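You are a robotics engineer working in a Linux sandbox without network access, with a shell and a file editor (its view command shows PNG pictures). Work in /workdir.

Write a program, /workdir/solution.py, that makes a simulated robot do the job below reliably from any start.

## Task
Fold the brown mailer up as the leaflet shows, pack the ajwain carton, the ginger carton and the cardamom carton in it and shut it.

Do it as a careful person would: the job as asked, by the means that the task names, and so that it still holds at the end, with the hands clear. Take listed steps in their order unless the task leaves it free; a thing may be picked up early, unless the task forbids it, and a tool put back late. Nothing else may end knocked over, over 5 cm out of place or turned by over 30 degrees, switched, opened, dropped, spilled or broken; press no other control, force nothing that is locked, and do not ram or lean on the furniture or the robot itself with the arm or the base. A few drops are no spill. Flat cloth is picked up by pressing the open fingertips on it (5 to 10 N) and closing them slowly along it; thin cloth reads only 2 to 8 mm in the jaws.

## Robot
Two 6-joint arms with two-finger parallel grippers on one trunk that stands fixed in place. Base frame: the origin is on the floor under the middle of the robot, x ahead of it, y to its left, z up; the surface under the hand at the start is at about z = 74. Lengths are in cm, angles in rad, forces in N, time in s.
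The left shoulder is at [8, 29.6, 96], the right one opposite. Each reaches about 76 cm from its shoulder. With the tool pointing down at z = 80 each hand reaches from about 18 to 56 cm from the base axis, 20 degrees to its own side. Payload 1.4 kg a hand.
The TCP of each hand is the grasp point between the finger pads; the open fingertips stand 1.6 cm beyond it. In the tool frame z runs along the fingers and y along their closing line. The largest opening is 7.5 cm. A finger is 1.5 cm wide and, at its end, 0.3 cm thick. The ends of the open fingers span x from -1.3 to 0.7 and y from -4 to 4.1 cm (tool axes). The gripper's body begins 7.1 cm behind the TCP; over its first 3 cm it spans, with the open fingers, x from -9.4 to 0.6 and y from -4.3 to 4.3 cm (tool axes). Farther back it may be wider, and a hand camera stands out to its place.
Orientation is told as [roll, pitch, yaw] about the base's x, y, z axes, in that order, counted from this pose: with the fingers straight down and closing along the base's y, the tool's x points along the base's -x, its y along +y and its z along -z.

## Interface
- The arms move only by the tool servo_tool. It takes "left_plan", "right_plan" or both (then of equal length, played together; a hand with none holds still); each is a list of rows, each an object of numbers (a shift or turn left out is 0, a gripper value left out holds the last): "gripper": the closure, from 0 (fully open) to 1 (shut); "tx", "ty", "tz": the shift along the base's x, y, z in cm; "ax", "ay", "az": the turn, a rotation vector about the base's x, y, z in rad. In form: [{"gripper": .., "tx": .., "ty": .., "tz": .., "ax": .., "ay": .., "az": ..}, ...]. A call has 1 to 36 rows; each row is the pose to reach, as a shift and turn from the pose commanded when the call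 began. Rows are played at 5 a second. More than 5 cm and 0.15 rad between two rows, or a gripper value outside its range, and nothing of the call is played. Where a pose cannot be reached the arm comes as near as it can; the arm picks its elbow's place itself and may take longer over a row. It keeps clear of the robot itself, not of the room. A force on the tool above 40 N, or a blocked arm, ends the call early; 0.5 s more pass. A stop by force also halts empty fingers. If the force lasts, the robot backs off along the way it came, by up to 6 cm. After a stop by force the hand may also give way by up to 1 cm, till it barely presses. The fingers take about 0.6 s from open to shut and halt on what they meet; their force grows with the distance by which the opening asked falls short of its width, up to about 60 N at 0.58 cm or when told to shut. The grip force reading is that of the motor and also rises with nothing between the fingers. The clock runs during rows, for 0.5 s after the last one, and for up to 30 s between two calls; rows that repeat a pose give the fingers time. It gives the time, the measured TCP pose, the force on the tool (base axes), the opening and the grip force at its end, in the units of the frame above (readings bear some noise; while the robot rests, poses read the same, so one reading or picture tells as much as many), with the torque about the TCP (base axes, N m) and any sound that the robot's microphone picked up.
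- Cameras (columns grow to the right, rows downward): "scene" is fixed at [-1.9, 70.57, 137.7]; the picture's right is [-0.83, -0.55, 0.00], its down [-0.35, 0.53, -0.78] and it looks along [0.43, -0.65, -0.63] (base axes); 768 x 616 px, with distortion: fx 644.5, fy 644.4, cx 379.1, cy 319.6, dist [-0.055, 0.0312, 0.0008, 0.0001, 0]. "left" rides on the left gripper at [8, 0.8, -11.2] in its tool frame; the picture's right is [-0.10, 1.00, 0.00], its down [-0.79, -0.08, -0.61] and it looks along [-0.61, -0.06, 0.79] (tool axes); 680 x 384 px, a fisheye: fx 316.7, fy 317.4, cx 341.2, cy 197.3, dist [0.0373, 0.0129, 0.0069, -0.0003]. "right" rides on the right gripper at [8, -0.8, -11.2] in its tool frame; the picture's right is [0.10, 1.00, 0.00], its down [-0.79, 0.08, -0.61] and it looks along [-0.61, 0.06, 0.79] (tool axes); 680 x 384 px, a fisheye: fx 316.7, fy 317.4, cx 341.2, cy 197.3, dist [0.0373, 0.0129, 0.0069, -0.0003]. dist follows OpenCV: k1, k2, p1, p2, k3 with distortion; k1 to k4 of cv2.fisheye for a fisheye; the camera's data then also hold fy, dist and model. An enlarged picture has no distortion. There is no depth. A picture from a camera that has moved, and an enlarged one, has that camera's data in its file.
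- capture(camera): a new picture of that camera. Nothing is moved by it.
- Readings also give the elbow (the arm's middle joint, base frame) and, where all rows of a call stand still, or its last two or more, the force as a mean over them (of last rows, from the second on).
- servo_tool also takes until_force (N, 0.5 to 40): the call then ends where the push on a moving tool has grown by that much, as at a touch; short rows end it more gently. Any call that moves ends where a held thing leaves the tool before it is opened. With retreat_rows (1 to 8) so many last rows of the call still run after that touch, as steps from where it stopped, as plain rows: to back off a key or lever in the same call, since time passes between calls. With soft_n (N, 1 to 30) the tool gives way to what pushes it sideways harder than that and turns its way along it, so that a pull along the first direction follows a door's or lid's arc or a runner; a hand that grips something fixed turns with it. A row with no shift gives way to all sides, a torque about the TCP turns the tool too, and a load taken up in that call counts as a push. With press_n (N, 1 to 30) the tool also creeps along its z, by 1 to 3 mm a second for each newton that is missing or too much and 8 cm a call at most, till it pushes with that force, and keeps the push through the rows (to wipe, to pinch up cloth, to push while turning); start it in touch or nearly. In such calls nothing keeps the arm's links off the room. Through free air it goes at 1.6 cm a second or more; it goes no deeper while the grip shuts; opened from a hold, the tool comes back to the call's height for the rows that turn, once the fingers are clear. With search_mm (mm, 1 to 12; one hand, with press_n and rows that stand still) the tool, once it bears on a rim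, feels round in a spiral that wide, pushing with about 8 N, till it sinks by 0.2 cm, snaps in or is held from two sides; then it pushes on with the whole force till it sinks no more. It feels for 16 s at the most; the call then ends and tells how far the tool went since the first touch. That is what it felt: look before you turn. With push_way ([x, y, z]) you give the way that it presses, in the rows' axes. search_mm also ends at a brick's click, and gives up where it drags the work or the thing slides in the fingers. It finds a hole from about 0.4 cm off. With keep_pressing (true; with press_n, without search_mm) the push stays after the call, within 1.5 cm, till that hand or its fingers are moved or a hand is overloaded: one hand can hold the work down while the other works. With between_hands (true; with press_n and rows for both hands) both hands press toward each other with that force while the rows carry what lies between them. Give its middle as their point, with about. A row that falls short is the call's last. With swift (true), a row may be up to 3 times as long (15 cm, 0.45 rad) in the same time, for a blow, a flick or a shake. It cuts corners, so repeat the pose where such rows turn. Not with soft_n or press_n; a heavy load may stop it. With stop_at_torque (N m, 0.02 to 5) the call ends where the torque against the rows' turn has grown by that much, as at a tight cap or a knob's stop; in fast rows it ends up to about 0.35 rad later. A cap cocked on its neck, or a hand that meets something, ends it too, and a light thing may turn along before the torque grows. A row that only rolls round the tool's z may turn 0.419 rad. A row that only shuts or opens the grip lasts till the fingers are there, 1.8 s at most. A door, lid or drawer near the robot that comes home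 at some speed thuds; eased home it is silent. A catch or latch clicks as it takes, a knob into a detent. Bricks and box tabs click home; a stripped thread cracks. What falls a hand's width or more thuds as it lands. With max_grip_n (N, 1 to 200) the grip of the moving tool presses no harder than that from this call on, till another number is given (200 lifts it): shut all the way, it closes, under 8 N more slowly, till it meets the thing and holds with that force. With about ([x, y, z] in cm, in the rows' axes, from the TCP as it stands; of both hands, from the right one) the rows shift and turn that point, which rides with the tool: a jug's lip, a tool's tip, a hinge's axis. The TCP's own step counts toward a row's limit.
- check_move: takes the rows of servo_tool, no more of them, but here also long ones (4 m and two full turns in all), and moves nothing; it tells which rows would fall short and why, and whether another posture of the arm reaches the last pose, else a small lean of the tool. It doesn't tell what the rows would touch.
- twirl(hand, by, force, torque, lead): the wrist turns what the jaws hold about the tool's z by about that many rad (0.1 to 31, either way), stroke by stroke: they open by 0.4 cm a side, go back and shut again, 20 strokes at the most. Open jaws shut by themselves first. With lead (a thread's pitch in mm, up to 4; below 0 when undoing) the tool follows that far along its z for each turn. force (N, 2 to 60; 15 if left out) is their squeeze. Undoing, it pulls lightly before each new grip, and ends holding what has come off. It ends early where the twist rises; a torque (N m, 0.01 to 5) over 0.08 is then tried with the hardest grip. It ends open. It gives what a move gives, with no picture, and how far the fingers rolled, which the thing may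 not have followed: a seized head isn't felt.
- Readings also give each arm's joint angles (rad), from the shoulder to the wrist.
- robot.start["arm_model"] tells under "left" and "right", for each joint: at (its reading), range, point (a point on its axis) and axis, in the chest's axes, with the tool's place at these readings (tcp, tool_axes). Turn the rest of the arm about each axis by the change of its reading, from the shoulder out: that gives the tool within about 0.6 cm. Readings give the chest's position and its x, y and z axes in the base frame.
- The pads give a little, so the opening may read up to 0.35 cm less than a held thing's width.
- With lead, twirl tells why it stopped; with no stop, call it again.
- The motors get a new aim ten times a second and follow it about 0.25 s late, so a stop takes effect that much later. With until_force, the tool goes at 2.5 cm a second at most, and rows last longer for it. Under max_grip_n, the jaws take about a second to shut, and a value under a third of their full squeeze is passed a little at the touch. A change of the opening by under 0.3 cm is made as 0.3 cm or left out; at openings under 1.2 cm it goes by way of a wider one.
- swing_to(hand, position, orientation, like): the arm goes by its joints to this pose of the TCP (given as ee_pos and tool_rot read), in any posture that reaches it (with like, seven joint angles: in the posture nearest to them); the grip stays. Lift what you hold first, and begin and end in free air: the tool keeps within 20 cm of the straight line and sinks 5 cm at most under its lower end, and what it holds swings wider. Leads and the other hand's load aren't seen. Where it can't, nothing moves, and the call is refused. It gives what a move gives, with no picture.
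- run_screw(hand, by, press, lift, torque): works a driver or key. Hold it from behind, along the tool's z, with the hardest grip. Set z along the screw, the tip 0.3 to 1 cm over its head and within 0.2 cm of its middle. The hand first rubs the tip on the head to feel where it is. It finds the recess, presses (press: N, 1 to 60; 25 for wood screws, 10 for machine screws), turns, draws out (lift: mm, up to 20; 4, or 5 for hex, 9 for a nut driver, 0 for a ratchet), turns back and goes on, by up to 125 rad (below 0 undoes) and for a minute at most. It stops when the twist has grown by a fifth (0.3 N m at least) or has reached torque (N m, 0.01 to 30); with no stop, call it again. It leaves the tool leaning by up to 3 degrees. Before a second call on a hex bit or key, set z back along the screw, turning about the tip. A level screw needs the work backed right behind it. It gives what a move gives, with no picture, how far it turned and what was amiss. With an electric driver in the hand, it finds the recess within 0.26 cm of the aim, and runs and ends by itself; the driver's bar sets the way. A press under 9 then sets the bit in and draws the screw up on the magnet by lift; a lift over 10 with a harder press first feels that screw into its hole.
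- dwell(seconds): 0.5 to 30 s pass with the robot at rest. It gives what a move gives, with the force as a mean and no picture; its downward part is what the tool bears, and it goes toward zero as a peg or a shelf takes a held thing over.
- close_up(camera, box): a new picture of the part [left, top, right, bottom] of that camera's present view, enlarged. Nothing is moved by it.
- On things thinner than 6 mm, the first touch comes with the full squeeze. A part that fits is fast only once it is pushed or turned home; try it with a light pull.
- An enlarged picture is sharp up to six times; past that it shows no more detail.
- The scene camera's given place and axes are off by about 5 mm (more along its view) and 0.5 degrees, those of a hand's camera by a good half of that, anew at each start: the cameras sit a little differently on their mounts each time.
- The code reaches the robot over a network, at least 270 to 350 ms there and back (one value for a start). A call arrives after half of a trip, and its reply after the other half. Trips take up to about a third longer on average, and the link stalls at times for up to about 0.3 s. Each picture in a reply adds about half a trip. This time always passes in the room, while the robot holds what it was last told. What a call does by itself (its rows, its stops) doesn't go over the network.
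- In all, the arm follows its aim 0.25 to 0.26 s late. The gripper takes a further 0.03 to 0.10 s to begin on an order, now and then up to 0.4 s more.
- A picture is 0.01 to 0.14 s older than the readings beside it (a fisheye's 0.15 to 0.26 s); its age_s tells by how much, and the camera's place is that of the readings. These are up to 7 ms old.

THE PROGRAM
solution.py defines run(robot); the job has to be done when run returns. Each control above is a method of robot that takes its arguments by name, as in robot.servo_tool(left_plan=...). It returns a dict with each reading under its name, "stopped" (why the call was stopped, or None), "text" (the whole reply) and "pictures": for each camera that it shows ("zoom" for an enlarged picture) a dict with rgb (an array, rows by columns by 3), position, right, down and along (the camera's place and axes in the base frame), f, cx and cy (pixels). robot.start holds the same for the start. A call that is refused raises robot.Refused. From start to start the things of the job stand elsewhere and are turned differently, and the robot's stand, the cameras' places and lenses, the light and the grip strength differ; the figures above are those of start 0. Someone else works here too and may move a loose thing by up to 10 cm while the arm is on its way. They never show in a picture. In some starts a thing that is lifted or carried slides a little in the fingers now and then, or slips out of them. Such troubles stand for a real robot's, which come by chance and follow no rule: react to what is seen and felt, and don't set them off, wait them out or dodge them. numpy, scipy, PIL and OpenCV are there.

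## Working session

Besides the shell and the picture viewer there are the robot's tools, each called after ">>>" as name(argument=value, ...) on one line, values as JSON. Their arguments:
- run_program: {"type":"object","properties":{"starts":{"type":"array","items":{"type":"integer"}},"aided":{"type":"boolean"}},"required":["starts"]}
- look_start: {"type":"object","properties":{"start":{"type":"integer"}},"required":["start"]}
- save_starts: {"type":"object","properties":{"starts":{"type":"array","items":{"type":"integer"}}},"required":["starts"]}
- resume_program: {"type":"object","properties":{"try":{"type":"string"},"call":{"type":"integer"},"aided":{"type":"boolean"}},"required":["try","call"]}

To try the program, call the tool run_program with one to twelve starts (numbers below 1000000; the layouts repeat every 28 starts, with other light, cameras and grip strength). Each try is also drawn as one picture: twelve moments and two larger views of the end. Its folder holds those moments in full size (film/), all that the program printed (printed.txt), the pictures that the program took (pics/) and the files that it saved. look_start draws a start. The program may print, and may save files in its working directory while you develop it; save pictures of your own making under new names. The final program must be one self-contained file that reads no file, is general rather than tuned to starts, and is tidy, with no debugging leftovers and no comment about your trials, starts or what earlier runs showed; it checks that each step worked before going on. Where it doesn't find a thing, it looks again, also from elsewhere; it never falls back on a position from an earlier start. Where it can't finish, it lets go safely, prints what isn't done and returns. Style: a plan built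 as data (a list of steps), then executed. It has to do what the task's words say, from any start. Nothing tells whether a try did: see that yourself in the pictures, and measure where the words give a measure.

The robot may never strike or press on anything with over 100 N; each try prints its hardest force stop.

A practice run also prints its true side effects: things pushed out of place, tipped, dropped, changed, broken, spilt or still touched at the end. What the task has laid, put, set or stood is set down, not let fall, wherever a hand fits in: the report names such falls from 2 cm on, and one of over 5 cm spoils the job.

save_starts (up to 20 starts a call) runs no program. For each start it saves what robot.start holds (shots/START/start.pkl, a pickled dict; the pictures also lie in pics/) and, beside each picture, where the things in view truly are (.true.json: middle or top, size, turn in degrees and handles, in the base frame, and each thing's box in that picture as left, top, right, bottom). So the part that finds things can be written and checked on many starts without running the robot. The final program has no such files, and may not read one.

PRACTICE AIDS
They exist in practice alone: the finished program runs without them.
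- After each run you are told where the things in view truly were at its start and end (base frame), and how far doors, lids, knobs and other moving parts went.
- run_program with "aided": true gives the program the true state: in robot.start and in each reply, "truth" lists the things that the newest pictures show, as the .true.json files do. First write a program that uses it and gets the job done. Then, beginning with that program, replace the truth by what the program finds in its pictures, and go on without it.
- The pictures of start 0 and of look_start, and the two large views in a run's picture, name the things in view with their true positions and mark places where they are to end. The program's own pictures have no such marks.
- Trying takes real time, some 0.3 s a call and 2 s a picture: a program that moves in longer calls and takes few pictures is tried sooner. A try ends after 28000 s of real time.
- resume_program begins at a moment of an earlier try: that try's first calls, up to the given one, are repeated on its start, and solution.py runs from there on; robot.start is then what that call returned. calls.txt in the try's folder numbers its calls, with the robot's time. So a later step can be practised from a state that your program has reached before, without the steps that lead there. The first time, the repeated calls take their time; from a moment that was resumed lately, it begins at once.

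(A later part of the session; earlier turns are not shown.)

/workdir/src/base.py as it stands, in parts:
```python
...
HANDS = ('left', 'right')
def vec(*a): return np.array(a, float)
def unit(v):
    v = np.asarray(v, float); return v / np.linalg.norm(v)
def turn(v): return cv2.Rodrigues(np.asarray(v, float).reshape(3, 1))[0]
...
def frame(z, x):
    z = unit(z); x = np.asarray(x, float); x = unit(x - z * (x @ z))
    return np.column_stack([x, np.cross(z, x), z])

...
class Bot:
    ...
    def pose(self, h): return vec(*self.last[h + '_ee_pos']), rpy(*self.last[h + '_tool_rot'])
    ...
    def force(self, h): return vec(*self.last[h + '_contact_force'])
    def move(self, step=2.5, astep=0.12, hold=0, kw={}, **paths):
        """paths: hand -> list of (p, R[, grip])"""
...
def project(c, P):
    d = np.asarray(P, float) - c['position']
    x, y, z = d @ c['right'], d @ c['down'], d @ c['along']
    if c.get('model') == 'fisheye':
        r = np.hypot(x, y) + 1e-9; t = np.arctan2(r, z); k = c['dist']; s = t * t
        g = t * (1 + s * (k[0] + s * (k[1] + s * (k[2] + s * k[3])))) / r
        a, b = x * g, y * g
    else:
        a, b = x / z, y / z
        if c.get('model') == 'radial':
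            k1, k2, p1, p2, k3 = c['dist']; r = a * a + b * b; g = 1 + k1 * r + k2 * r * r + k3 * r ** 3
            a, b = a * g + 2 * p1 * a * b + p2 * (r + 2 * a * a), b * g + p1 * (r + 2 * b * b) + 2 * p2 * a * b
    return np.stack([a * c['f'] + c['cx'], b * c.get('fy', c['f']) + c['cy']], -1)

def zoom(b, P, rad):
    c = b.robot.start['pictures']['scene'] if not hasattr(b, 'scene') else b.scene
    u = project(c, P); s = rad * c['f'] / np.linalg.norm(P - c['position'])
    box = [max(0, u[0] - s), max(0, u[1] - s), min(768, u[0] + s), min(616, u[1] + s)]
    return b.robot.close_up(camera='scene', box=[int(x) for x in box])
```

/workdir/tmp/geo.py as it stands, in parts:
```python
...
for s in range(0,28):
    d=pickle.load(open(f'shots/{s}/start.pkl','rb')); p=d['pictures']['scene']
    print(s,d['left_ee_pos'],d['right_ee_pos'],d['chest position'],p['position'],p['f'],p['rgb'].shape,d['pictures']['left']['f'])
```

View /workdir/tmp/a.jpg

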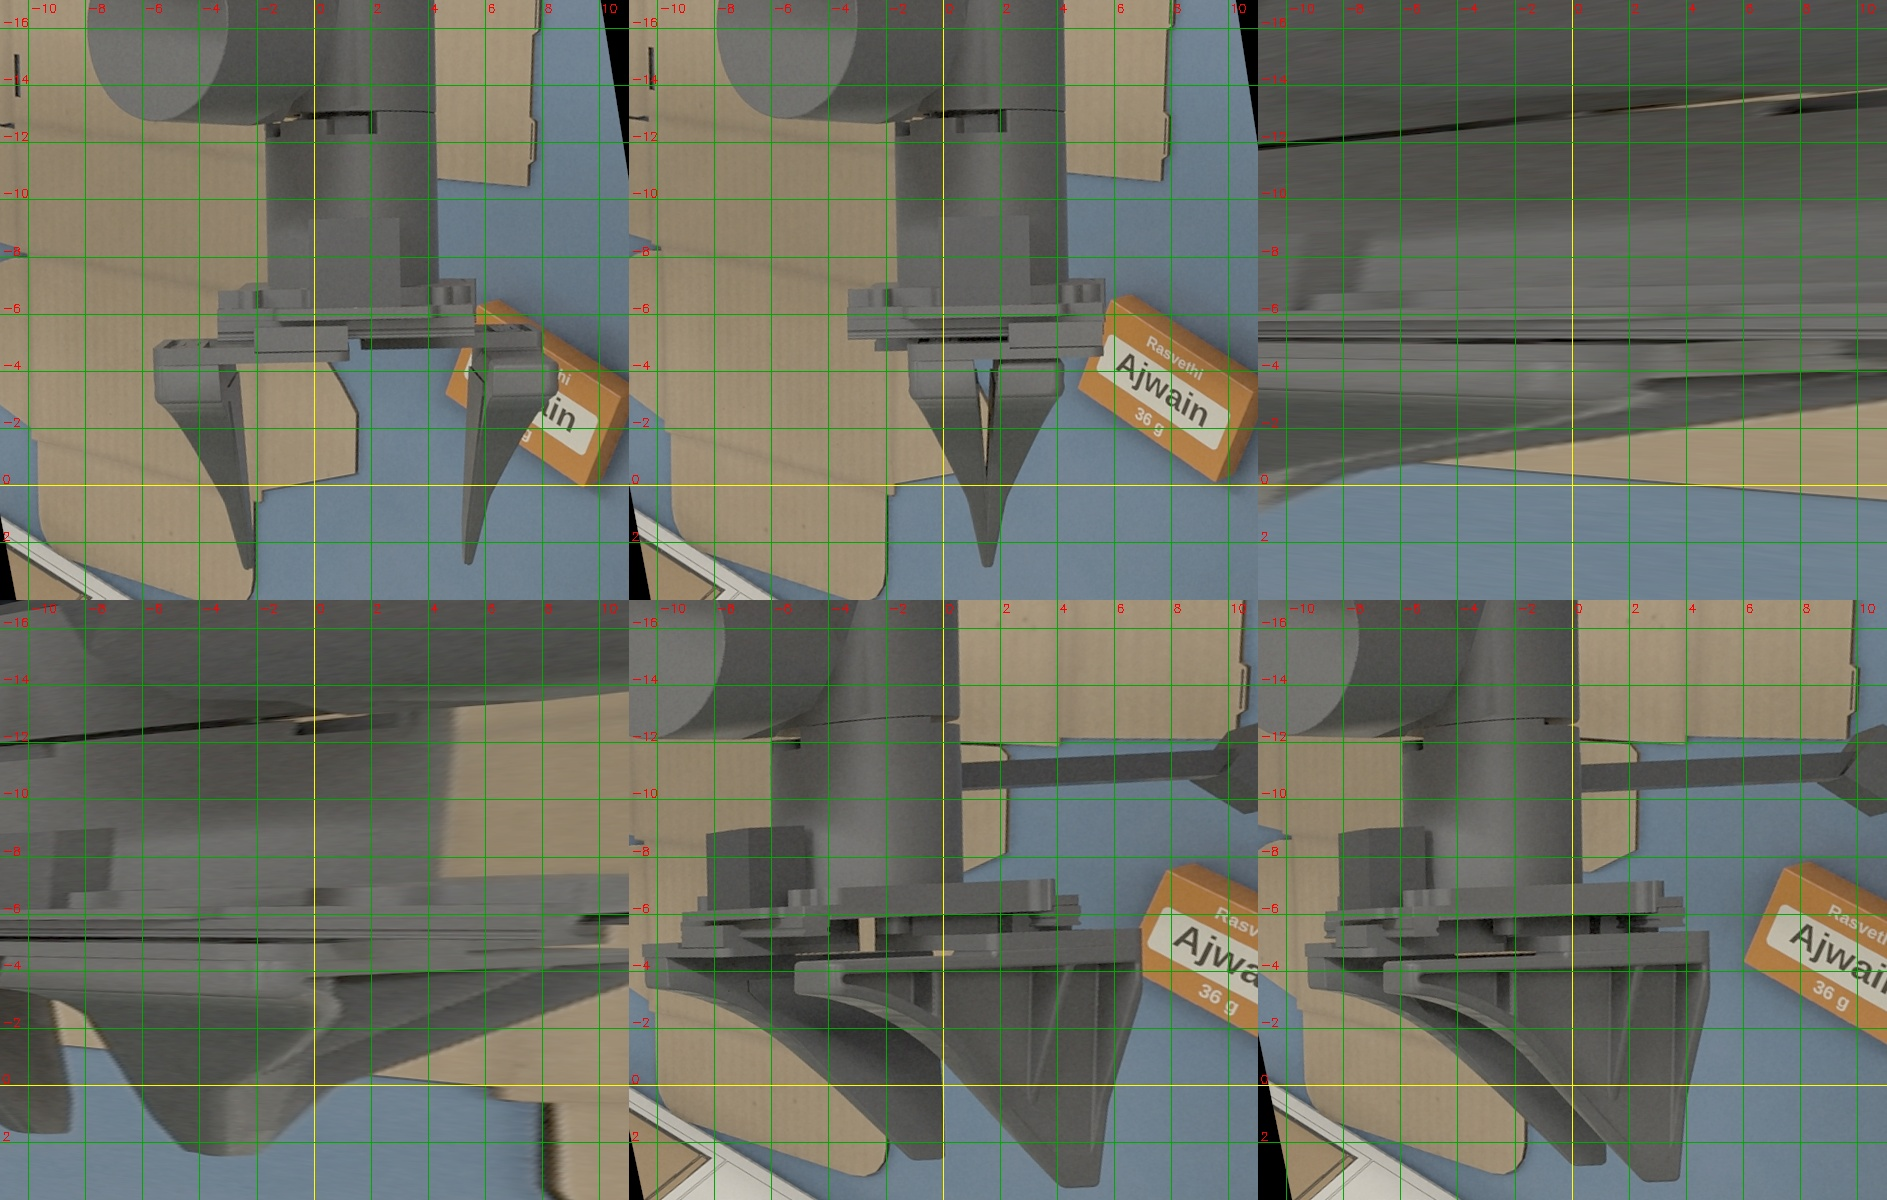

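```bash
cd /workdir; cat > src/dev.py <<'E'
TIP = vec(-0.2, 0, 1.6)
def at(tip, R, g=None, off=TIP):
    p = np.asarray(tip, float) - R @ off
    return (p, R) if g is None else (p, R, g)
def tip(b, h, off=TIP):
    p, R = b.pose(h); return p + R @ off
SHORT={'front wall':'F','back wall':'B','lid':'Lid','tuck flap':'Tk','left front ear':'lfe','right front ear':'rfe','left back ear':'lbe','right back ear':'rbe','left outer wall':'lo','left wall top':'lt','left inner wall':'li','right outer wall':'ro','right wall top':'rt','right inner wall':'ri','left lid wing':'lw','right lid wing':'rw'}
def truth(b, tag='', pic=False, hands=HANDS):
    if pic: b.last_pic = r = b.robot.capture(camera='scene')
    else: r = b.last
    o = f'{tag:8s}'
    T = {t['name']: t for t in r.get('truth', [])}
    if 'brown mailer' in T:
        m = T['brown mailer']; o += f" M{m['centre']} y{m['yaw']:.0f} t{m['tilt']}"
    for n, s in SHORT.items():
        t = T.get('brown mailer ' + n)
        if t and abs(t['now']) > 0.9: o += f" {s}={t['now']:.0f}"
    for h in hands:
        o += f" |{h[0]} {np.round(tip(b,h),1)} e{np.round(b.pose(h)[0]-b.cmd[h][0],1)} F{np.round(b.force(h))}"
    print(o.replace('  ',' '))
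    return T
E
cat > exp/e3.py <<'E'
def run(robot):
    b=Bot(robot)
    Rr=frame((0.0,0.5,-1),(-0.5,-1,0)); t=np.radians(30)
    Rl=frame((np.sin(t),0,-np.cos(t)),(0,1,0))
    b.move(right=[at((42,-10,92),Rr,1),at((42,-9,78),Rr,1)],left=[at((27,8,92),Rl,1),at((25,3,78),Rl,1)]); truth(b,'a')
    b.move(right=[at((42,-9,72.3),Rr,1)],left=[at((25,3,73.2),Rl,1)],step=1,hold=1); truth(b,'down',True)
    z=tip(b,'left')[2]
    zoom(b,vec(27,3,75),4)
    for x in (25.5,26,26.5,27,27.5,28,28.5):
        b.move(left=[at((x,3,z-0.2),Rl)],hold=1); truth(b,f'x{x}',hands=['left'])
    zoom(b,vec(27,3,75),4)
    hx=39.7-5.65; r=hx-28.5
    for a in (5,10,15,20,30,40,50,60):
        A=np.radians(a); b.move(left=[at((hx-r*np.cos(A),3,z+r*np.sin(A)),Rl)],hold=1); truth(b,f'a{a}',a in(10,30,60),hands=['left'])
    b.move(left=[at((25,3,79),Rl)],hold=1); truth(b,'off',True)
    robot.dwell(seconds=5); truth(b,'off',True)
    for a in (60,90,120,150):
        r=5.5
        b.move(left=[at((hx-r*np.cos(A),3,z+r*np.sin(A)),Rl) for A in np.radians(np.arange(20,a+1,10))],hold=1); truth(b,f'a{a}',True,hands=['left'])
        b.move(left=[at((hx-8*np.cos(A),3,z+r*np.sin(A)),Rl) for A in np.radians(np.arange(a,10,-10))],hold=1); truth(b,f'rel',True,hands=['left'])
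    b.last=robot.dwell(seconds=20); truth(b,'off',True)
E
cat src/base.py src/dev.py exp/e3.py > solution.py
```

```text
(no output)
```

>>> run_program(starts=[10], aided=true)

```text
start 10: the program ran to its end; ended at 84 s after 45 calls; force stops 0; side effects: none; picture: runs/006_start10/film.png
truly, at the start (base frame, cm): brown mailer middle [39.7, -3.9, 74.1], turned -90.0 degrees; ajwain carton middle [54.0, 22.6, 74.8], turned 70.0 degrees; brown mailer inside top [40.1, -3.9, 74.3], turned -90.0 degrees; ginger carton middle [53.2, 43.0, 74.8], turned -74.0 degrees; cardamom carton middle [31.2, -36.4, 74.8], turned -90.0 degrees; brown mailer right front ear middle [30.6, -15.9, 74.1], turned to -0.0 degrees (shut 90.0, open 0.0); brown mailer front wall middle [30.4, -3.9, 74.1], turned to -0.0 degrees (shut 90.0, open 0.0); brown mailer right outer wall middle [39.8, -17.4, 74.1], turned to -0.0 degrees (shut 90.0, open 0.0); brown mailer right wall top middle [39.8, -21.4, 74.1], turned to 0.0 degrees (shut 90.0, open 0.0); brown mailer left front ear middle [30.4, 8.1, 74.1], turned to -0.0 degrees (shut 90.0, open 0.0); brown mailer right inner wall middle [39.8, -25.3, 74.1], turned to 0.0 degrees (shut 90.0, open 0.0); brown mailer left inner wall middle [39.6, 17.5, 74.1], turned to 0.0 degrees (shut 90.0, open 0.0); brown mailer left wall top middle [39.6, 13.6, 74.1], turned to 0.0 degrees (shut 90.0, open 0.0); brown mailer right back ear middle [48.9, -15.8, 74.1], turned to 0.0 degrees (shut 90.0, open 0.0); brown mailer back wall middle [49.0, -3.8, 74.1], turned to -0.0 degrees (shut 90.0, open 0.0); brown mailer left outer wall middle [39.6, 9.6, 74.1], turned to -0.0 degrees (shut 90.0, open 0.0)
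truly, at the end (base frame, cm): brown mailer middle [39.7, -3.9, 74.1], turned -90.0 degrees; ajwain carton middle [54.0, 22.6, 74.8], turned 70.0 degrees; brown mailer inside top [40.1, -3.9, 74.3], turned -90.0 degrees; ginger carton middle [53.2, 43.0, 74.8], turned -74.0 degrees; cardamom carton middle [31.2, -36.4, 74.8], turned -90.0 degrees; brown mailer left front ear middle [30.4, 8.1, 74.1], turned to -0.0 degrees (shut 90.0, open 0.0); brown mailer right outer wall middle [39.8, -17.4, 74.1], turned to -0.0 degrees (shut 90.0, open 0.0); brown mailer back wall middle [49.0, -3.8, 74.1], turned to -0.0 degrees (shut 90.0, open 0.0); brown mailer right back ear middle [48.9, -15.8, 74.1], turned to 0.0 degrees (shut 90.0, open 0.0); brown mailer right wall top middle [39.8, -21.4, 74.1], turned to 0.0 degrees (shut 90.0, open 0.0); brown mailer front wall middle [30.4, -3.9, 74.1], turned to -0.0 degrees (shut 90.0, open 0.0); brown mailer right front ear middle [30.6, -15.9, 74.1], turned to -0.0 degrees (shut 90.0, open 0.0); brown mailer left outer wall middle [39.6, 9.6, 74.1], turned to -0.0 degrees (shut 90.0, open 0.0); brown mailer right inner wall middle [39.8, -25.3, 74.1], turned to 0.0 degrees (shut 90.0, open 0.0); brown mailer left wall top middle [39.6, 13.6, 74.1], turned to 0.0 degrees (shut 90.0, open 0.0); brown mailer right lid wing middle [58.1, -15.2, 74.1], turned to 0.0 degrees (shut 90.0, open 0.0)
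truly, parts that move: brown mailer right front ear turns from 90 (shut) to 0 (open) degrees: -0 at the start, -0 to -0 on the way, -0 at the end; brown mailer front wall turns from 90 (shut) to 0 (open) degrees: -0 at the start, -0 to -0 on the way, -0 at the end; brown mailer right outer wall turns from 90 (shut) to 0 (open) degrees: -0 at the start, -0 to -0 on the way, -0 at the end; brown mailer right wall top turns from 90 (shut) to 0 (open) degrees: 0 at the start, 0 to 0 on the way, 0 at the end; brown mailer left front ear turns from 90 (shut) to 0 (open) degrees: -0 at the start, -0 to -0 on the way, -0 at the end; brown mailer right inner wall turns from 90 (shut) to 0 (open) degrees: 0 at the start, 0 to 0 on the way, 0 at the end; brown mailer left inner wall turns from 90 (shut) to 0 (open) degrees: 0 at the start, 0 to 0 on the way, 0 at the end; brown mailer left wall top turns from 90 (shut) to 0 (open) degrees: 0 at the start, 0 to 0 on the way, 0 at the end
 |r [42.3 -9.1 77.6] e[0. 0. 0.] F[-0. -1. 3.]
x25.5  M[39.7, -3.9, 74.1] y-90 t0 |l [25.4 3.1 79.2] e[-0.1 0.1 -0.2] F[-1. 2. 0.]
x26   M[39.7, -3.9, 74.1] y-90 t0 |l [25.8 3.1 79.2] e[-0.2 0.1 -0.2] F[-1. 2. 1.]
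x26.5  M[39.7, -3.9, 74.1] y-90 t0 |l [26.4 3.2 79.3] e[-0.1 0.2 -0.1] F[-1. 2. 1.]
x27   M[39.7, -3.9, 74.1] y-90 t0 |l [26.8 3.1 79.3] e[-0.2 0.1 -0.1] F[-2. 3. 2.]
x27.5  M[39.7, -3.9, 74.1] y-90 t0 |l [27.4 3.2 79.3] e[-0.1 0.2 -0.1] F[-2. 1. 2.]
x28   M[39.7, -3.9, 74.1] y-90 t0 |l [27.9 3.4 79.2] e[-0.1 0.3 -0.1] F[-1. 2. 1.]
x28.5  M[39.7, -3.9, 74.1] y-90 t0 |l [28.5 3.3 79.4] e[-0.1 0.3 0. ] F[-1. 2. 1.]
a5    M[39.7, -3.9, 74.1] y-90 t0 |l [28.5 3.4 79.5] e[-0.1 0.4 -0.5] F[-0. 1. -1.]
a10   M[39.7, -3.9, 74.1] y-90 t0 |l [28.6 3.3 79.7] e[ 0.  0.3 -0.8] F[-0. 0. -2.]
a15   M[39.7, -3.9, 74.1] y-90 t0 |l [28.7 3.4 80.3] e[-0.  0.4 -0.7] F[-1. -1. -2.]
a20   M[39.7, -3.9, 74.1] y-90 t0 |l [28.8 3.3 80.7] e[-0.1 0.3 -0.8] F[-1. -0. -2.]
a30   M[39.7, -3.9, 74.1] y-90 t0 |l [29.2 3.3 81.5] e[-0.1 0.3 -0.8] F[-1. -0. -2.]
a40   M[39.7, -3.9, 74.1] y-90 t0 |l [29.8 3.3 82.3] e[-0.1 0.3 -0.8] F[ 0. 0. -2.]
a50   M[39.7, -3.9, 74.1] y-90 t0 |l [30.4 3.3 82.9] e[-0.1 0.3 -0.9] F[-1. -1. -1.]
a60   M[39.7, -3.9, 74.1] y-90 t0 |l [31.2 3.2 83.6] e[-0.1 0.2 -0.8] F[ 1. 0. -2.]
STOP None [('left hand out of reach, approached as far as the arm can', "row 4 (row 4: the arm would meet the robot's body; short by 0.4 cm and 0.0 rad)")]
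off   M[39.7, -3.9, 74.1] y-90 t0 |l [25.4 2.8 79.1] e[0. 0. 0.] F[0. 2. 3.] |r [42.1 -9.1 77.5] e[-0.2 0. -0.1] F[-0. -1. 1.]
off   M[39.7, -3.9, 74.1] y-90 t0 |l [25.4 2.8 79.1] e[0. 0. 0.] F[0. 2. 3.] |r [42.1 -9.1 77.5] e[-0.2 0. -0.1] F[-0. -1. 1.]
a60   M[39.7, -3.9, 74.1] y-90 t0 |l [31.2 3.4 83.7] e[-0.1 0.4 -0.7] F[-1. 1. -1.]
rel   M[39.7, -3.9, 74.1] y-90 t0 |l [26.6 3.1 81.6] e[0.1 0.1 0.1] F[0. 1. 1.]
a90   M[39.7, -3.9, 74.1] y-90 t0 |l [34.1 3.3 85.2] e[0. 0.3 0.1] F[-2. 3. 0.]
rel   M[39.7, -3.9, 74.1] y-90 t0 |l [26.7 3. 81.6] e[0.2 0. 0.2] F[0. 0. 2.]
a120   M[39.7, -3.9, 74.1] y-90 t0 |l [36.6 3.5 84.4] e[-0.2 0.5 0.1] F[-2. 3. 1.]
rel   M[39.7, -3.9, 74.1] y-90 t0 |l [26.6 2.9 81.7] e[ 0.1 -0.1 0.3] F[0. 0. 2.]
a150   M[39.7, -3.9, 74.1] y-90 t0 |l [38.6 3.5 82.3] e[-0.2 0.4 0. ] F[-4. 4. 1.]
rel   M[39.7, -3.9, 74.1] y-90 t0 |l [26.6 3.1 81.7] e[0.1 0.1 0.3] F[0. 0. 2.]
off   M[39.7, -3.9, 74.1] y-90 t0 |l [26.5 3.2 81.6] e[-0.  0.2 0.2] F[-0. 0. 1.] |r [41.9 -9.1 77.3] e[-0.3 0.1 -0.3] F[ 1. -1. 0.]
```

```bash
cd /workdir; d=$(ls -d runs/* | tail -1); cat $d/printed.txt; cp $d/film.png tmp/film.png
```

```text
STOP None [('left hand out of reach, approached as far as the arm can', "row 20 (row 20: the arm would meet the robot's body; short by 1.4 cm and 0.0 rad)")]
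a    M[39.7, -3.9, 74.1] y-90 t0 |l [25.  3.5 79.5] e[0. 0. 0.] F[1. 2. 2.] |r [42.2 -9.1 78.6] e[0. 0. 0.] F[-0. -0. 1.]
STOP None [('left hand out of reach, approached as far as the arm can', "row 1 (row 1: the arm would meet the robot's body; short by 0.9 cm and 0.0 rad)")]
down   M[39.7, -3.9, 74.1] y-90 t0 |l [25.  3.5 79.5] e[0. 0. 0.] F[0. 1. 1.] |r [42.3 -9.1 77.6] e[0. 0. 0.] F[-0. -1. 3.]
x25.5  M[39.7, -3.9, 74.1] y-90 t0 |l [25.4 3.1 79.2] e[-0.1 0.1 -0.2] F[-1. 2. 0.]
x26   M[39.7, -3.9, 74.1] y-90 t0 |l [25.8 3.1 79.2] e[-0.2 0.1 -0.2] F[-1. 2. 1.]
x26.5  M[39.7, -3.9, 74.1] y-90 t0 |l [26.4 3.2 79.3] e[-0.1 0.2 -0.1] F[-1. 2. 1.]
x27   M[39.7, -3.9, 74.1] y-90 t0 |l [26.8 3.1 79.3] e[-0.2 0.1 -0.1] F[-2. 3. 2.]
x27.5  M[39.7, -3.9, 74.1] y-90 t0 |l [27.4 3.2 79.3] e[-0.1 0.2 -0.1] F[-2. 1. 2.]
x28   M[39.7, -3.9, 74.1] y-90 t0 |l [27.9 3.4 79.2] e[-0.1 0.3 -0.1] F[-1. 2. 1.]
x28.5  M[39.7, -3.9, 74.1] y-90 t0 |l [28.5 3.3 79.4] e[-0.1 0.3 0. ] F[-1. 2. 1.]
a5    M[39.7, -3.9, 74.1] y-90 t0 |l [28.5 3.4 79.5] e[-0.1 0.4 -0.5] F[-0. 1. -1.]
a10   M[39.7, -3.9, 74.1] y-90 t0 |l [28.6 3.3 79.7] e[ 0.  0.3 -0.8] F[-0. 0. -2.]
a15   M[39.7, -3.9, 74.1] y-90 t0 |l [28.7 3.4 80.3] e[-0.  0.4 -0.7] F[-1. -1. -2.]
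a20   M[39.7, -3.9, 74.1] y-90 t0 |l [28.8 3.3 80.7] e[-0.1 0.3 -0.8] F[-1. -0. -2.]
a30   M[39.7, -3.9, 74.1] y-90 t0 |l [29.2 3.3 81.5] e[-0.1 0.3 -0.8] F[-1. -0. -2.]
a40   M[39.7, -3.9, 74.1] y-90 t0 |l [29.8 3.3 82.3] e[-0.1 0.3 -0.8] F[ 0. 0. -2.]
a50   M[39.7, -3.9, 74.1] y-90 t0 |l [30.4 3.3 82.9] e[-0.1 0.3 -0.9] F[-1. -1. -1.]
a60   M[39.7, -3.9, 74.1] y-90 t0 |l [31.2 3.2 83.6] e[-0.1 0.2 -0.8] F[ 1. 0. -2.]
STOP None [('left hand out of reach, approached as far as the arm can', "row 4 (row 4: the arm would meet the robot's body; short by 0.4 cm and 0.0 rad)")]
off   M[39.7, -3.9, 74.1] y-90 t0 |l [25.4 2.8 79.1] e[0. 0. 0.] F[0. 2. 3.] |r [42.1 -9.1 77.5] e[-0.2 0. -0.1] F[-0. -1. 1.]
off   M[39.7, -3.9, 74.1] y-90 t0 |l [25.4 2.8 79.1] e[0. 0. 0.] F[0. 2. 3.] |r [42.1 -9.1 77.5] e[-0.2 0. -0.1] F[-0. -1. 1.]
a60   M[39.7, -3.9, 74.1] y-90 t0 |l [31.2 3.4 83.7] e[-0.1 0.4 -0.7] F[-1. 1. -1.]
rel   M[39.7, -3.9, 74.1] y-90 t0 |l [26.6 3.1 81.6] e[0.1 0.1 0.1] F[0. 1. 1.]
a90   M[39.7, -3.9, 74.1] y-90 t0 |l [34.1 3.3 85.2] e[0. 0.3 0.1] F[-2. 3. 0.]
rel   M[39.7, -3.9, 74.1] y-90 t0 |l [26.7 3. 81.6] e[0.2 0. 0.2] F[0. 0. 2.]
a120   M[39.7, -3.9, 74.1] y-90 t0 |l [36.6 3.5 84.4] e[-0.2 0.5 0.1] F[-2. 3. 1.]
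rel   M[39.7, -3.9, 74.1] y-90 t0 |l [26.6 2.9 81.7] e[ 0.1 -0.1 0.3] F[0. 0. 2.]
a150   M[39.7, -3.9, 74.1] y-90 t0 |l [38.6 3.5 82.3] e[-0.2 0.4 0. ] F[-4. 4. 1.]
rel   M[39.7, -3.9, 74.1] y-90 t0 |l [26.6 3.1 81.7] e[0.1 0.1 0.3] F[0. 0. 2.]
off   M[39.7, -3.9, 74.1] y-90 t0 |l [26.5 3.2 81.6] e[-0.  0.2 0.2] F[-0. 0. 1.] |r [41.9 -9.1 77.3] e[-0.3 0.1 -0.3] F[ 1. -1. 0.]
```

View /workdir/tmp/film.png

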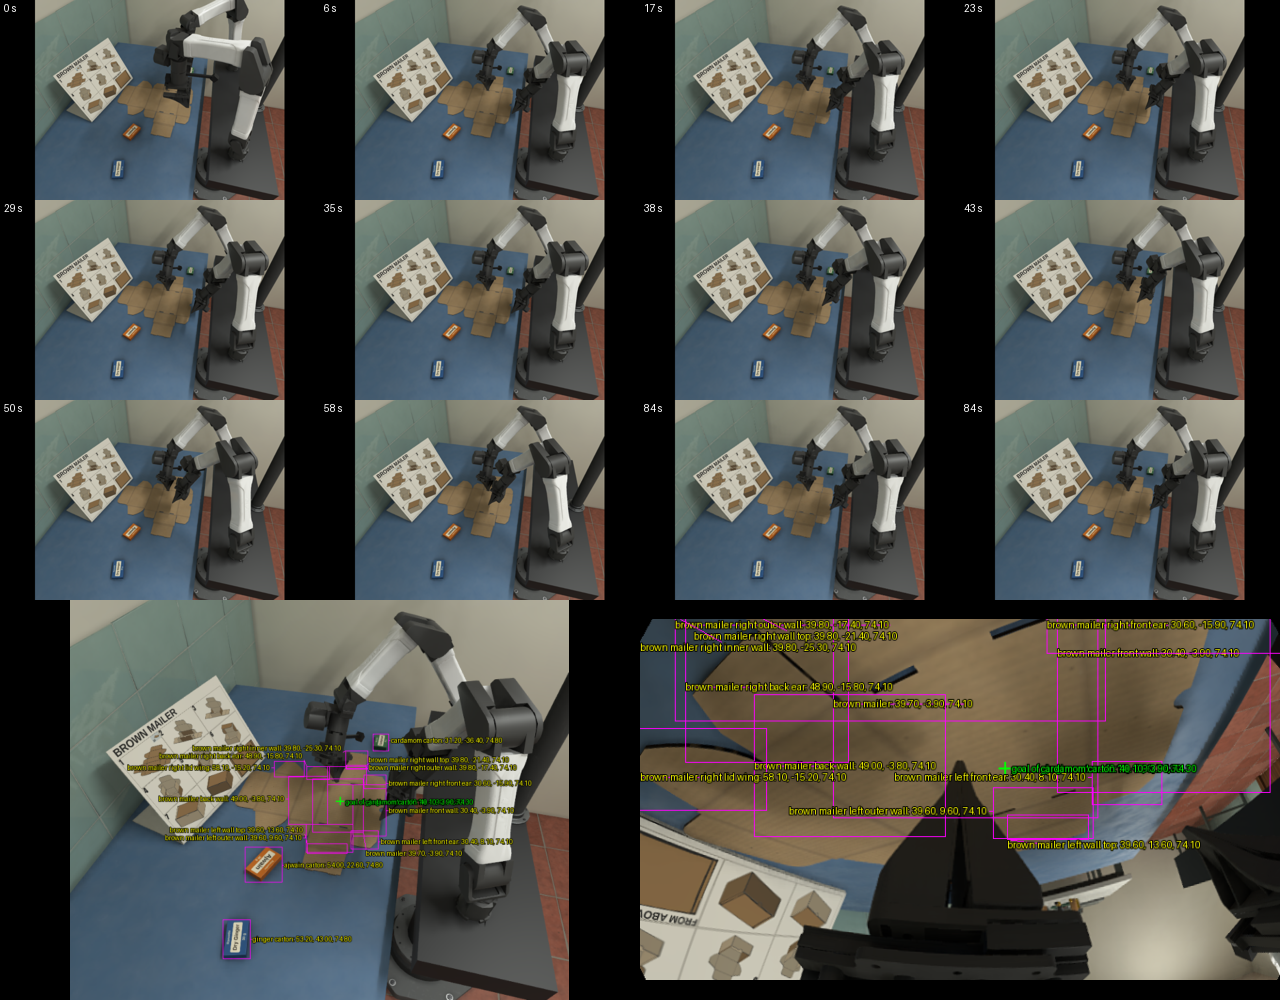

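```bash
cd /workdir; cat > tmp/o2.py <<'E'
import sys; sys.path.insert(0,'src')
from base import *
import pickle
def ray(c,u,v):
    K=np.array([[c['f'],0,c['cx']],[0,c['fy'],c['cy']],[0,0,1]])
    a,b=cv2.undistortPoints(np.array([[[u,v]]],float),K,c['dist'])[0,0]
    return unit(a*c['right']+b*c['down']+c['along'])
def tri(obs):
    A=np.zeros((3,3));B=np.zeros(3)
    for s,u,v in obs:
        c=pickle.load(open(f'shots/{s}/start.pkl','rb'))['pictures']['scene']; d=ray(c,u,v); M=np.eye(3)-np.outer(d,d); A+=M;B+=M@c['position']
    return np.linalg.solve(A,B)
k=1.6
print(tri([(0,381,541),(9,(841-480)*k,(1058-770)*k),(24,(1259-960)*k,(1047-770)*k)]),tri([(0,381,582),(9,(842-480)*k,(1079-770)*k),(24,(1260-960)*k,(1062-770)*k)]))
ims=[]
for s in range(28):
    c=pickle.load(open(f'shots/{s}/start.pkl','rb'))['pictures']['scene']
    y,x=np.meshgrid(np.arange(65,-65,-0.5),np.arange(100,0,-0.5))
    u=project(c,np.stack([x,y,x*0+74],-1)).astype('f4'); im=cv2.remap(c['rgb'][...,::-1].copy(),u[...,0],u[...,1],1)
    for X in (20,30,40,60,70,80): cv2.line(im,(0,(100-X)*2),(260,(100-X)*2),(0,255,255) if X in(20,70) else (0,120,0),1)
    cv2.line(im,(130,0),(130,200),(0,120,0),1); cv2.putText(im,str(s),(3,18),0,0.6,(0,0,255),2); ims.append(im)
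cv2.imwrite('tmp/a.jpg',np.vstack([np.hstack(ims[i*7:i*7+7]) for i in range(4)]))
E
python3 tmp/o2.py
```

```text
[16.97749139 42.37892872 84.79942879] [16.02870893 43.50815115 80.11517282]
```

View /workdir/tmp/a.jpg

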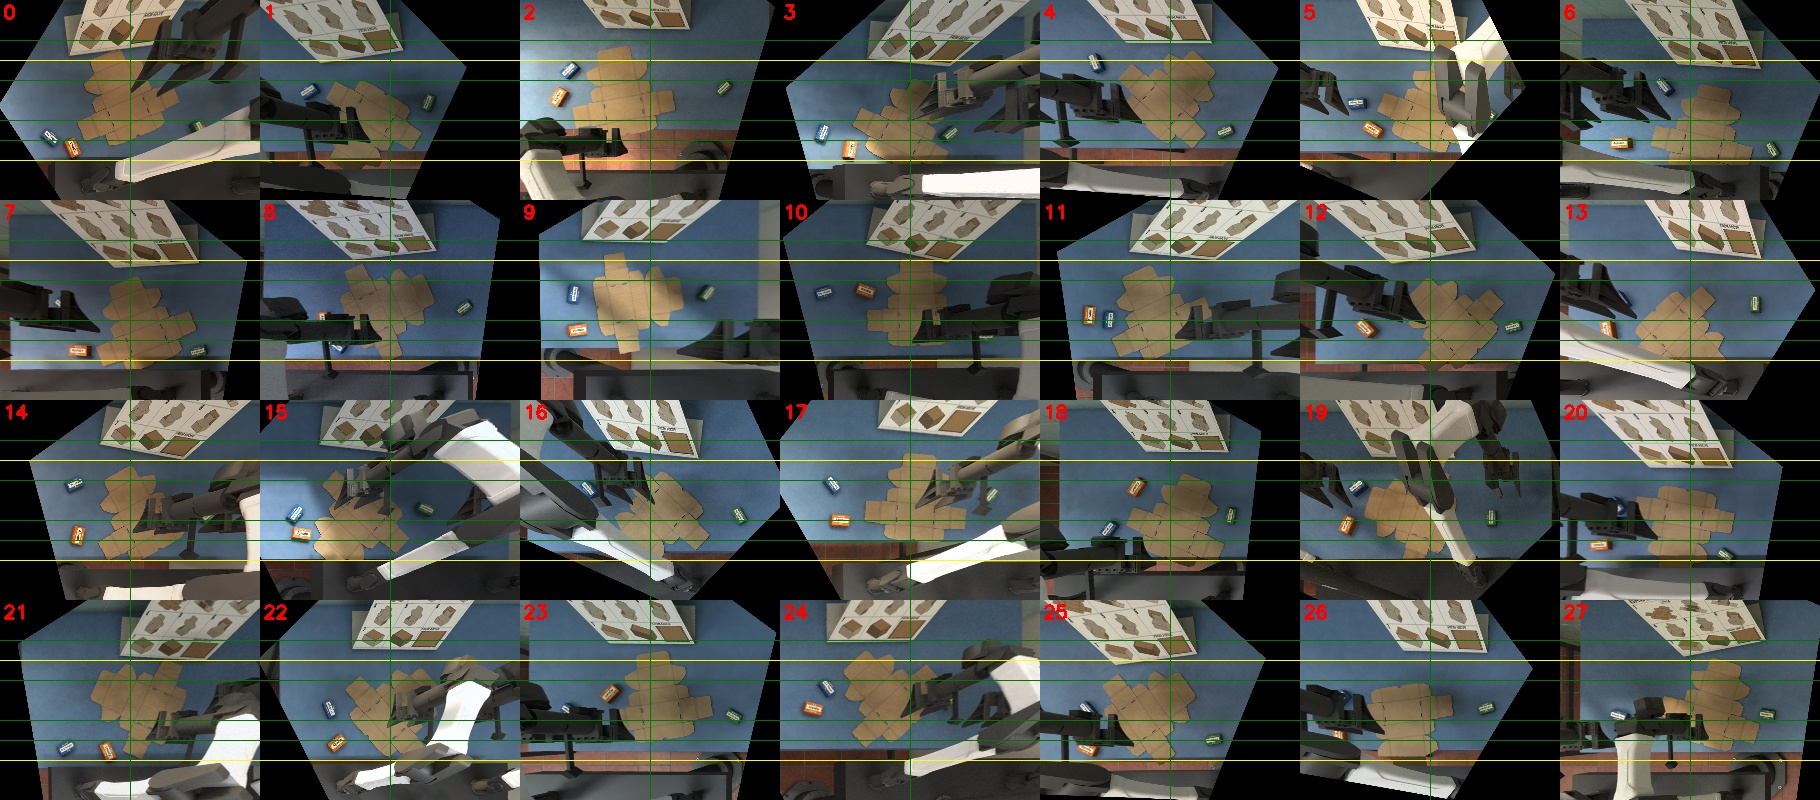

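```bash
cd /workdir; cat >> src/dev.py <<'E'
class Fr:
    """box frame: u along length (towards 'right' wall), v towards lid, w up from table"""
    def __init__(s, c, yaw):
        s.o = vec(c[0], c[1], 74.0); s.R = turn((0, 0, yaw))
    def p(s, *a): return s.o + s.R @ vec(*a)
    def d(s, *a): return s.R @ vec(*a)
    def f(s, z, x): return frame(s.R @ vec(*z), s.R @ vec(*x))
    def inv(s, p): return (np.asarray(p) - s.o) @ s.R
def truefr(T):
    if isinstance(T, list): T = {t['name']: t for t in T}
    m = T['brown mailer']; return Fr(m['centre'], np.radians(m['yaw']))
def sind(a): return np.sin(np.radians(a))
def cosd(a): return np.cos(np.radians(a))
def tr(b, F, tag='', pic=False, hands=HANDS):
    r = b.robot.capture(camera='scene') if pic else b.last
    o = f'{tag}'
    T = {t['name']: t for t in r.get('truth', [])}
    if 'brown mailer' in T:
        m = T['brown mailer']; d = F.inv(m['centre']) - (0, 0, .1); dy = (m['yaw'] - np.degrees(np.arctan2(F.R[1, 0], F.R[0, 0])) + 180) % 360 - 180
        if np.abs(d).max() > .15 or abs(dy) > .9 or m['tilt']: o += f" M{np.round(d,1)} y{dy:.0f} t{m['tilt']}"
    for n, s in SHORT.items():
        t = T.get('brown mailer ' + n)
        if t and abs(t['now']) > 0.9: o += f" {s}={t['now']:.0f}"
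    f = lambda a, n=1: ','.join(f'{x:.{n}f}' for x in a)
    for h in hands:
        o += f" |{h[0]} {f(F.inv(tip(b,h)))} e{f((b.pose(h)[0]-b.cmd[h][0])@F.R)} F{f(b.force(h)@F.R,0)}"
    for k in r:
        if 'sound' in k or 'hear' in k: o += f' {k}:{r[k]}'
    print(o)
    return T
def quiet():
    print('\n' * 1500)
E
cat > exp/e3.py <<'E'
def run(robot):
    b=Bot(robot); F=truefr(robot.start['truth']); L=['left']
    Rr=F.f((-0.5,0,-1),(1,-0.5,0))
    Rl=F.f((0,sind(20),-cosd(20)),(-1,0,0))
    b.move(right=[at(F.p(9,2,18),Rr,1),at(F.p(7,2,4),Rr,1)],left=[at(F.p(-10,-12,18),Rl,1),at(F.p(-7,-14.5,4),Rl,1)]); tr(b,F,'a')
    b.move(right=[at(F.p(7,2,-1.7),Rr,1)],left=[at(F.p(-7,-14.5,-.8),Rl,1)],step=1,hold=1); tr(b,F,'down',True)
    z=F.inv(tip(b,'left'))[2]
    for v in (-14,-13.5,-13,-12.5,-12,-11.5):
        b.move(left=[at(F.p(-7,v,z-0.2),Rl)],hold=1); tr(b,F,f'v{v}',hands=L)
    zoom(b,F.p(-7,-13,1),4)
    def arc(r,a,r2=None): return at(F.p(-7,-5.65-(r2 or r)*cosd(a),z+r*sind(a)),Rl)
    for a in (5,10,15,20,30,40,50):
        b.move(left=[arc(6.5,a,5.85)],hold=1); tr(b,F,f'a{a}',a in(10,30,50),hands=L)
    b.move(left=[at(F.p(-7,-14.5,4),Rl)],hold=1); tr(b,F,'off',True)
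    robot.dwell(seconds=5); tr(b,F,'off',True)
    for a in (60,90,120,140):
        b.move(left=[arc(5,A) for A in np.arange(20,a+1,10)],hold=1); tr(b,F,f'a{a}',True,hands=L)
        b.move(left=[arc(5,A,8) for A in np.arange(a,10,-10)],hold=1); tr(b,F,f'rel',True,hands=L)
    b.last=robot.dwell(seconds=20); tr(b,F,'off',True)
    quiet()
E
cat src/base.py src/dev.py exp/e3.py > solution.py
cat > last.sh <<'E'
#!/bin/bash
# prints of the last N runs
cd /workdir; for d in $(ls -d runs/* | sort -V | tail -${1:-1}); do echo "== $d"; grep -v '^$' $d/printed.txt | tail -${2:-200}| cut -c1-${3:-260}; cp $d/film.png tmp/film.png; done; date
E
chmod +x last.sh
```

```text
(no output)
```

>>> run_program(starts=[23], aided=true)

```text
start 23: the program ran to its end; ended at 83 s after 42 calls; force stops 0; side effects: mailer is still touched; picture: runs/007_start23/film.png
truly, at the start (base frame, cm): brown mailer middle [43.7, -6.1, 74.1], turned -81.0 degrees; ajwain carton middle [53.4, 18.2, 74.8], turned 136.0 degrees; brown mailer inside top [44.1, -6.0, 74.3], turned -81.0 degrees; ginger carton middle [44.7, 37.7, 74.8], turned 56.0 degrees; cardamom carton middle [42.5, -41.9, 74.8], turned -119.0 degrees; brown mailer left front ear middle [32.7, 4.3, 74.1], turned to -0.0 degrees (shut 90.0, open 0.0); brown mailer left inner wall middle [40.3, 15.1, 74.1], turned to 0.0 degrees (shut 90.0, open 0.0); brown mailer left wall top middle [40.9, 11.2, 74.1], turned to 0.0 degrees (shut 90.0, open 0.0); brown mailer left outer wall middle [41.6, 7.3, 74.1], turned to -0.0 degrees (shut 90.0, open 0.0); brown mailer front wall middle [34.6, -7.6, 74.1], turned to 0.0 degrees (shut 90.0, open 0.0); brown mailer right front ear middle [36.6, -19.4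, 74.1], turned to -0.0 degrees (shut 90.0, open 0.0); brown mailer right outer wall middle [45.9, -19.4, 74.1], turned to -0.0 degrees (shut 90.0, open 0.0); brown mailer left back ear middle [50.8, 7.3, 74.1], turned to 0.0 degrees (shut 90.0, open 0.0); brown mailer right wall top middle [46.6, -23.3, 74.1], turned to 0.0 degrees (shut 90.0, open 0.0); brown mailer right inner wall middle [47.2, -27.2, 74.1], turned to 0.0 degrees (shut 90.0, open 0.0); brown mailer back wall middle [52.9, -4.6, 74.1], turned to -0.0 degrees (shut 90.0, open 0.0)
truly, at the end (base frame, cm): brown mailer middle [44.5, -5.6, 74.1], turned -85.0 degrees; ajwain carton middle [53.4, 18.2, 74.8], turned 136.0 degrees; brown mailer inside top [44.9, -5.6, 74.3], turned -85.0 degrees; ginger carton middle [44.7, 37.7, 74.8], turned 56.0 degrees; cardamom carton middle [42.5, -41.9, 74.8], turned -119.0 degrees; brown mailer right outer wall middle [45.7, -19.1, 74.1], turned to 0.0 degrees (shut 90.0, open 0.0); brown mailer right back ear middle [54.7, -16.8, 74.2], turned to 0.0 degrees (shut 90.0, open 0.0); brown mailer left front ear middle [34.3, 5.5, 74.2], turned to -0.0 degrees (shut 90.0, open 0.0); brown mailer front wall middle [35.3, -6.4, 74.2], turned to -0.0 degrees (shut 90.0, open 0.0); brown mailer right wall top middle [46.1, -23.0, 74.1], turned to -0.0 degrees (shut 90.0, open 0.0); brown mailer back wall middle [53.8, -4.8, 74.1], turned to 0.0 degrees (shut 90.0, open 0.0); brown mailer right front ear middle [36.5, -18.4, 74.2], turned to 0.0 degrees (shut 90.0, open 0.0); brown mailer right inner wall middle [46.4, -26.9, 74.1], turned to 0.0 degrees (shut 90.0, open 0.0); brown mailer right lid wing middle [63.8, -15.3, 74.2], turned to 0.0 degrees (shut 90.0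, open 0.0); brown mailer left outer wall middle [43.3, 7.8, 74.1], turned to -0.0 degrees (shut 90.0, open 0.0); brown mailer lid middle [62.9, -4.0, 74.1], turned to -0.0 degrees (shut 90.0, open 0.0)
truly, parts that move: brown mailer left front ear turns from 90 (shut) to 0 (open) degrees: -0 at the start, -0 to -0 on the way, -0 at the end; brown mailer left inner wall turns from 90 (shut) to 0 (open) degrees: 0 at the start, 0 to 0 on the way, 0 at the end; brown mailer left wall top turns from 90 (shut) to 0 (open) degrees: 0 at the start, 0 to 0 on the way, 0 at the end; brown mailer left outer wall turns from 90 (shut) to 0 (open) degrees: -0 at the start, -0 to -0 on the way, -0 at the end; brown mailer front wall turns from 90 (shut) to 0 (open) degrees: 0 at the start, 0 to 0 on the way, -0 at the end; brown mailer right front ear turns from 90 (shut) to 0 (open) degrees: -0 at the start, -0 to -0 on the way, 0 at the end; brown mailer right outer wall turns from 90 (shut) to 0 (open) degrees: -0 at the start, -0 to -0 on the way, 0 at the end; brown mailer left back ear turns from 90 (shut) to 0 (open) degrees: 0 at the start, 0 to 0 on the way, 0 at the end
. ] y-4 t0 |l -7.4,-10.4,3.6 e-0.4,-0.3,-0.7 F0,-0,-1
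a50 M[-0.4  0.9 -0. ] y-4 t0 |l -7.4,-9.7,4.5 e-0.4,-0.2,-0.6 F1,-1,-2
off M[-0.4  0.9 -0. ] y-4 t0 |l -7.1,-14.4,3.6 e-0.1,0.1,-0.4 F4,2,-1 |r 6.9,2.7,0.5 e-0.1,0.7,2.2 F2,-3,8
off M[-0.4  0.9 -0. ] y-4 t0 |l -7.1,-14.4,3.6 e-0.1,0.1,-0.4 F4,2,-1 |r 6.9,2.7,0.5 e-0.1,0.7,2.2 F2,-3,8
a60 M[-0.4  0.9 -0. ] y-4 t0 |l -7.3,-8.3,3.9 e-0.3,-0.2,-0.5 F-1,0,-2
rel M[-0.4  0.9 -0. ] y-4 t0 |l -6.8,-13.1,2.2 e0.2,0.1,0.3 F1,-0,0
a90 M[-0.4  0.9 -0. ] y-4 t0 |l -7.1,-5.7,5.2 e-0.1,-0.1,0.1 F-3,-0,-1
rel M[-0.4  0.9 -0. ] y-4 t0 |l -6.6,-13.1,2.3 e0.3,0.1,0.4 F-1,1,2
a120 M[-0.4  0.9 -0. ] y-4 t0 |l -7.1,-3.4,4.8 e-0.1,-0.2,0.4 F-3,-3,1
rel M[-0.4  0.9 -0. ] y-4 t0 |l -6.7,-13.1,2.3 e0.2,0.1,0.4 F1,-0,2
a140 M[-0.4  0.9 -0. ] y-4 t0 |l -7.2,-2.0,3.6 e-0.2,-0.2,0.3 F-3,-2,0
rel M[-0.4  0.9 -0. ] y-4 t0 |l -6.6,-13.0,2.3 e0.4,0.2,0.5 F0,0,2
off M[-0.4  0.9 -0. ] y-4 t0 |l -6.7,-13.1,2.2 e0.3,0.1,0.3 F-0,1,2 |r 6.9,2.7,0.5 e-0.1,0.7,2.2 F1,-2,8
```

```bash
cd /workdir; ./last.sh
```

```text
== runs/007_start23
a |l -6.6,-14.5,4.4 e0.4,0.0,0.4 F-2,1,1 |r 7.2,2.4,4.7 e0.2,0.3,0.7 F1,0,3
down |l -6.6,-14.5,0.1 e0.4,0.0,0.9 F-1,0,5 |r 7.1,2.5,0.5 e0.1,0.4,2.2 F1,-3,8
v-14 |l -6.7,-14.3,0.1 e0.3,-0.3,0.2 F-0,-1,1
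v-13.5 |l -6.9,-13.7,0.1 e0.1,-0.2,0.2 F-1,-0,1
v-13 |l -7.0,-13.4,0.2 e-0.0,-0.4,0.3 F-3,-2,1
v-12.5 M[-0.2  0.3 -0. ] y-1 t0 |l -7.1,-12.9,0.1 e-0.1,-0.4,0.2 F-4,-2,0
v-12 M[-0.2  0.5 -0. ] y-2 t0 |l -7.1,-12.6,0.1 e-0.1,-0.6,0.2 F-3,-3,1
v-11.5 M[-0.3  0.8 -0. ] y-3 t0 |l -7.2,-12.2,0.1 e-0.2,-0.7,0.2 F-3,-3,0
a5 M[-0.4  0.9 -0. ] y-4 t0 |l -7.3,-12.1,0.3 e-0.3,-0.6,-0.4 F-1,-1,-1
a10 M[-0.4  0.9 -0. ] y-4 t0 |l -7.4,-12.0,0.4 e-0.4,-0.6,-0.8 F1,-1,-2
a15 M[-0.4  0.9 -0. ] y-4 t0 |l -7.4,-11.7,1.1 e-0.3,-0.3,-0.7 F2,-0,-1
a20 M[-0.4  0.9 -0. ] y-4 t0 |l -7.4,-11.5,1.6 e-0.4,-0.4,-0.7 F-1,-0,-3
a30 M[-0.4  0.9 -0. ] y-4 t0 |l -7.4,-11.0,2.7 e-0.4,-0.3,-0.7 F0,-0,-2
a40 M[-0.4  0.9 -0. ] y-4 t0 |l -7.4,-10.4,3.6 e-0.4,-0.3,-0.7 F0,-0,-1
a50 M[-0.4  0.9 -0. ] y-4 t0 |l -7.4,-9.7,4.5 e-0.4,-0.2,-0.6 F1,-1,-2
off M[-0.4  0.9 -0. ] y-4 t0 |l -7.1,-14.4,3.6 e-0.1,0.1,-0.4 F4,2,-1 |r 6.9,2.7,0.5 e-0.1,0.7,2.2 F2,-3,8
off M[-0.4  0.9 -0. ] y-4 t0 |l -7.1,-14.4,3.6 e-0.1,0.1,-0.4 F4,2,-1 |r 6.9,2.7,0.5 e-0.1,0.7,2.2 F2,-3,8
a60 M[-0.4  0.9 -0. ] y-4 t0 |l -7.3,-8.3,3.9 e-0.3,-0.2,-0.5 F-1,0,-2
rel M[-0.4  0.9 -0. ] y-4 t0 |l -6.8,-13.1,2.2 e0.2,0.1,0.3 F1,-0,0
a90 M[-0.4  0.9 -0. ] y-4 t0 |l -7.1,-5.7,5.2 e-0.1,-0.1,0.1 F-3,-0,-1
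rel M[-0.4  0.9 -0. ] y-4 t0 |l -6.6,-13.1,2.3 e0.3,0.1,0.4 F-1,1,2
a120 M[-0.4  0.9 -0. ] y-4 t0 |l -7.1,-3.4,4.8 e-0.1,-0.2,0.4 F-3,-3,1
rel M[-0.4  0.9 -0. ] y-4 t0 |l -6.7,-13.1,2.3 e0.2,0.1,0.4 F1,-0,2
a140 M[-0.4  0.9 -0. ] y-4 t0 |l -7.2,-2.0,3.6 e-0.2,-0.2,0.3 F-3,-2,0
rel M[-0.4  0.9 -0. ] y-4 t0 |l -6.6,-13.0,2.3 e0.4,0.2,0.5 F0,0,2
off M[-0.4  0.9 -0. ] y-4 t0 |l -6.7,-13.1,2.2 e0.3,0.1,0.3 F-0,1,2 |r 6.9,2.7,0.5 e-0.1,0.7,2.2 F1,-2,8
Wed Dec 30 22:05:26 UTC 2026
```

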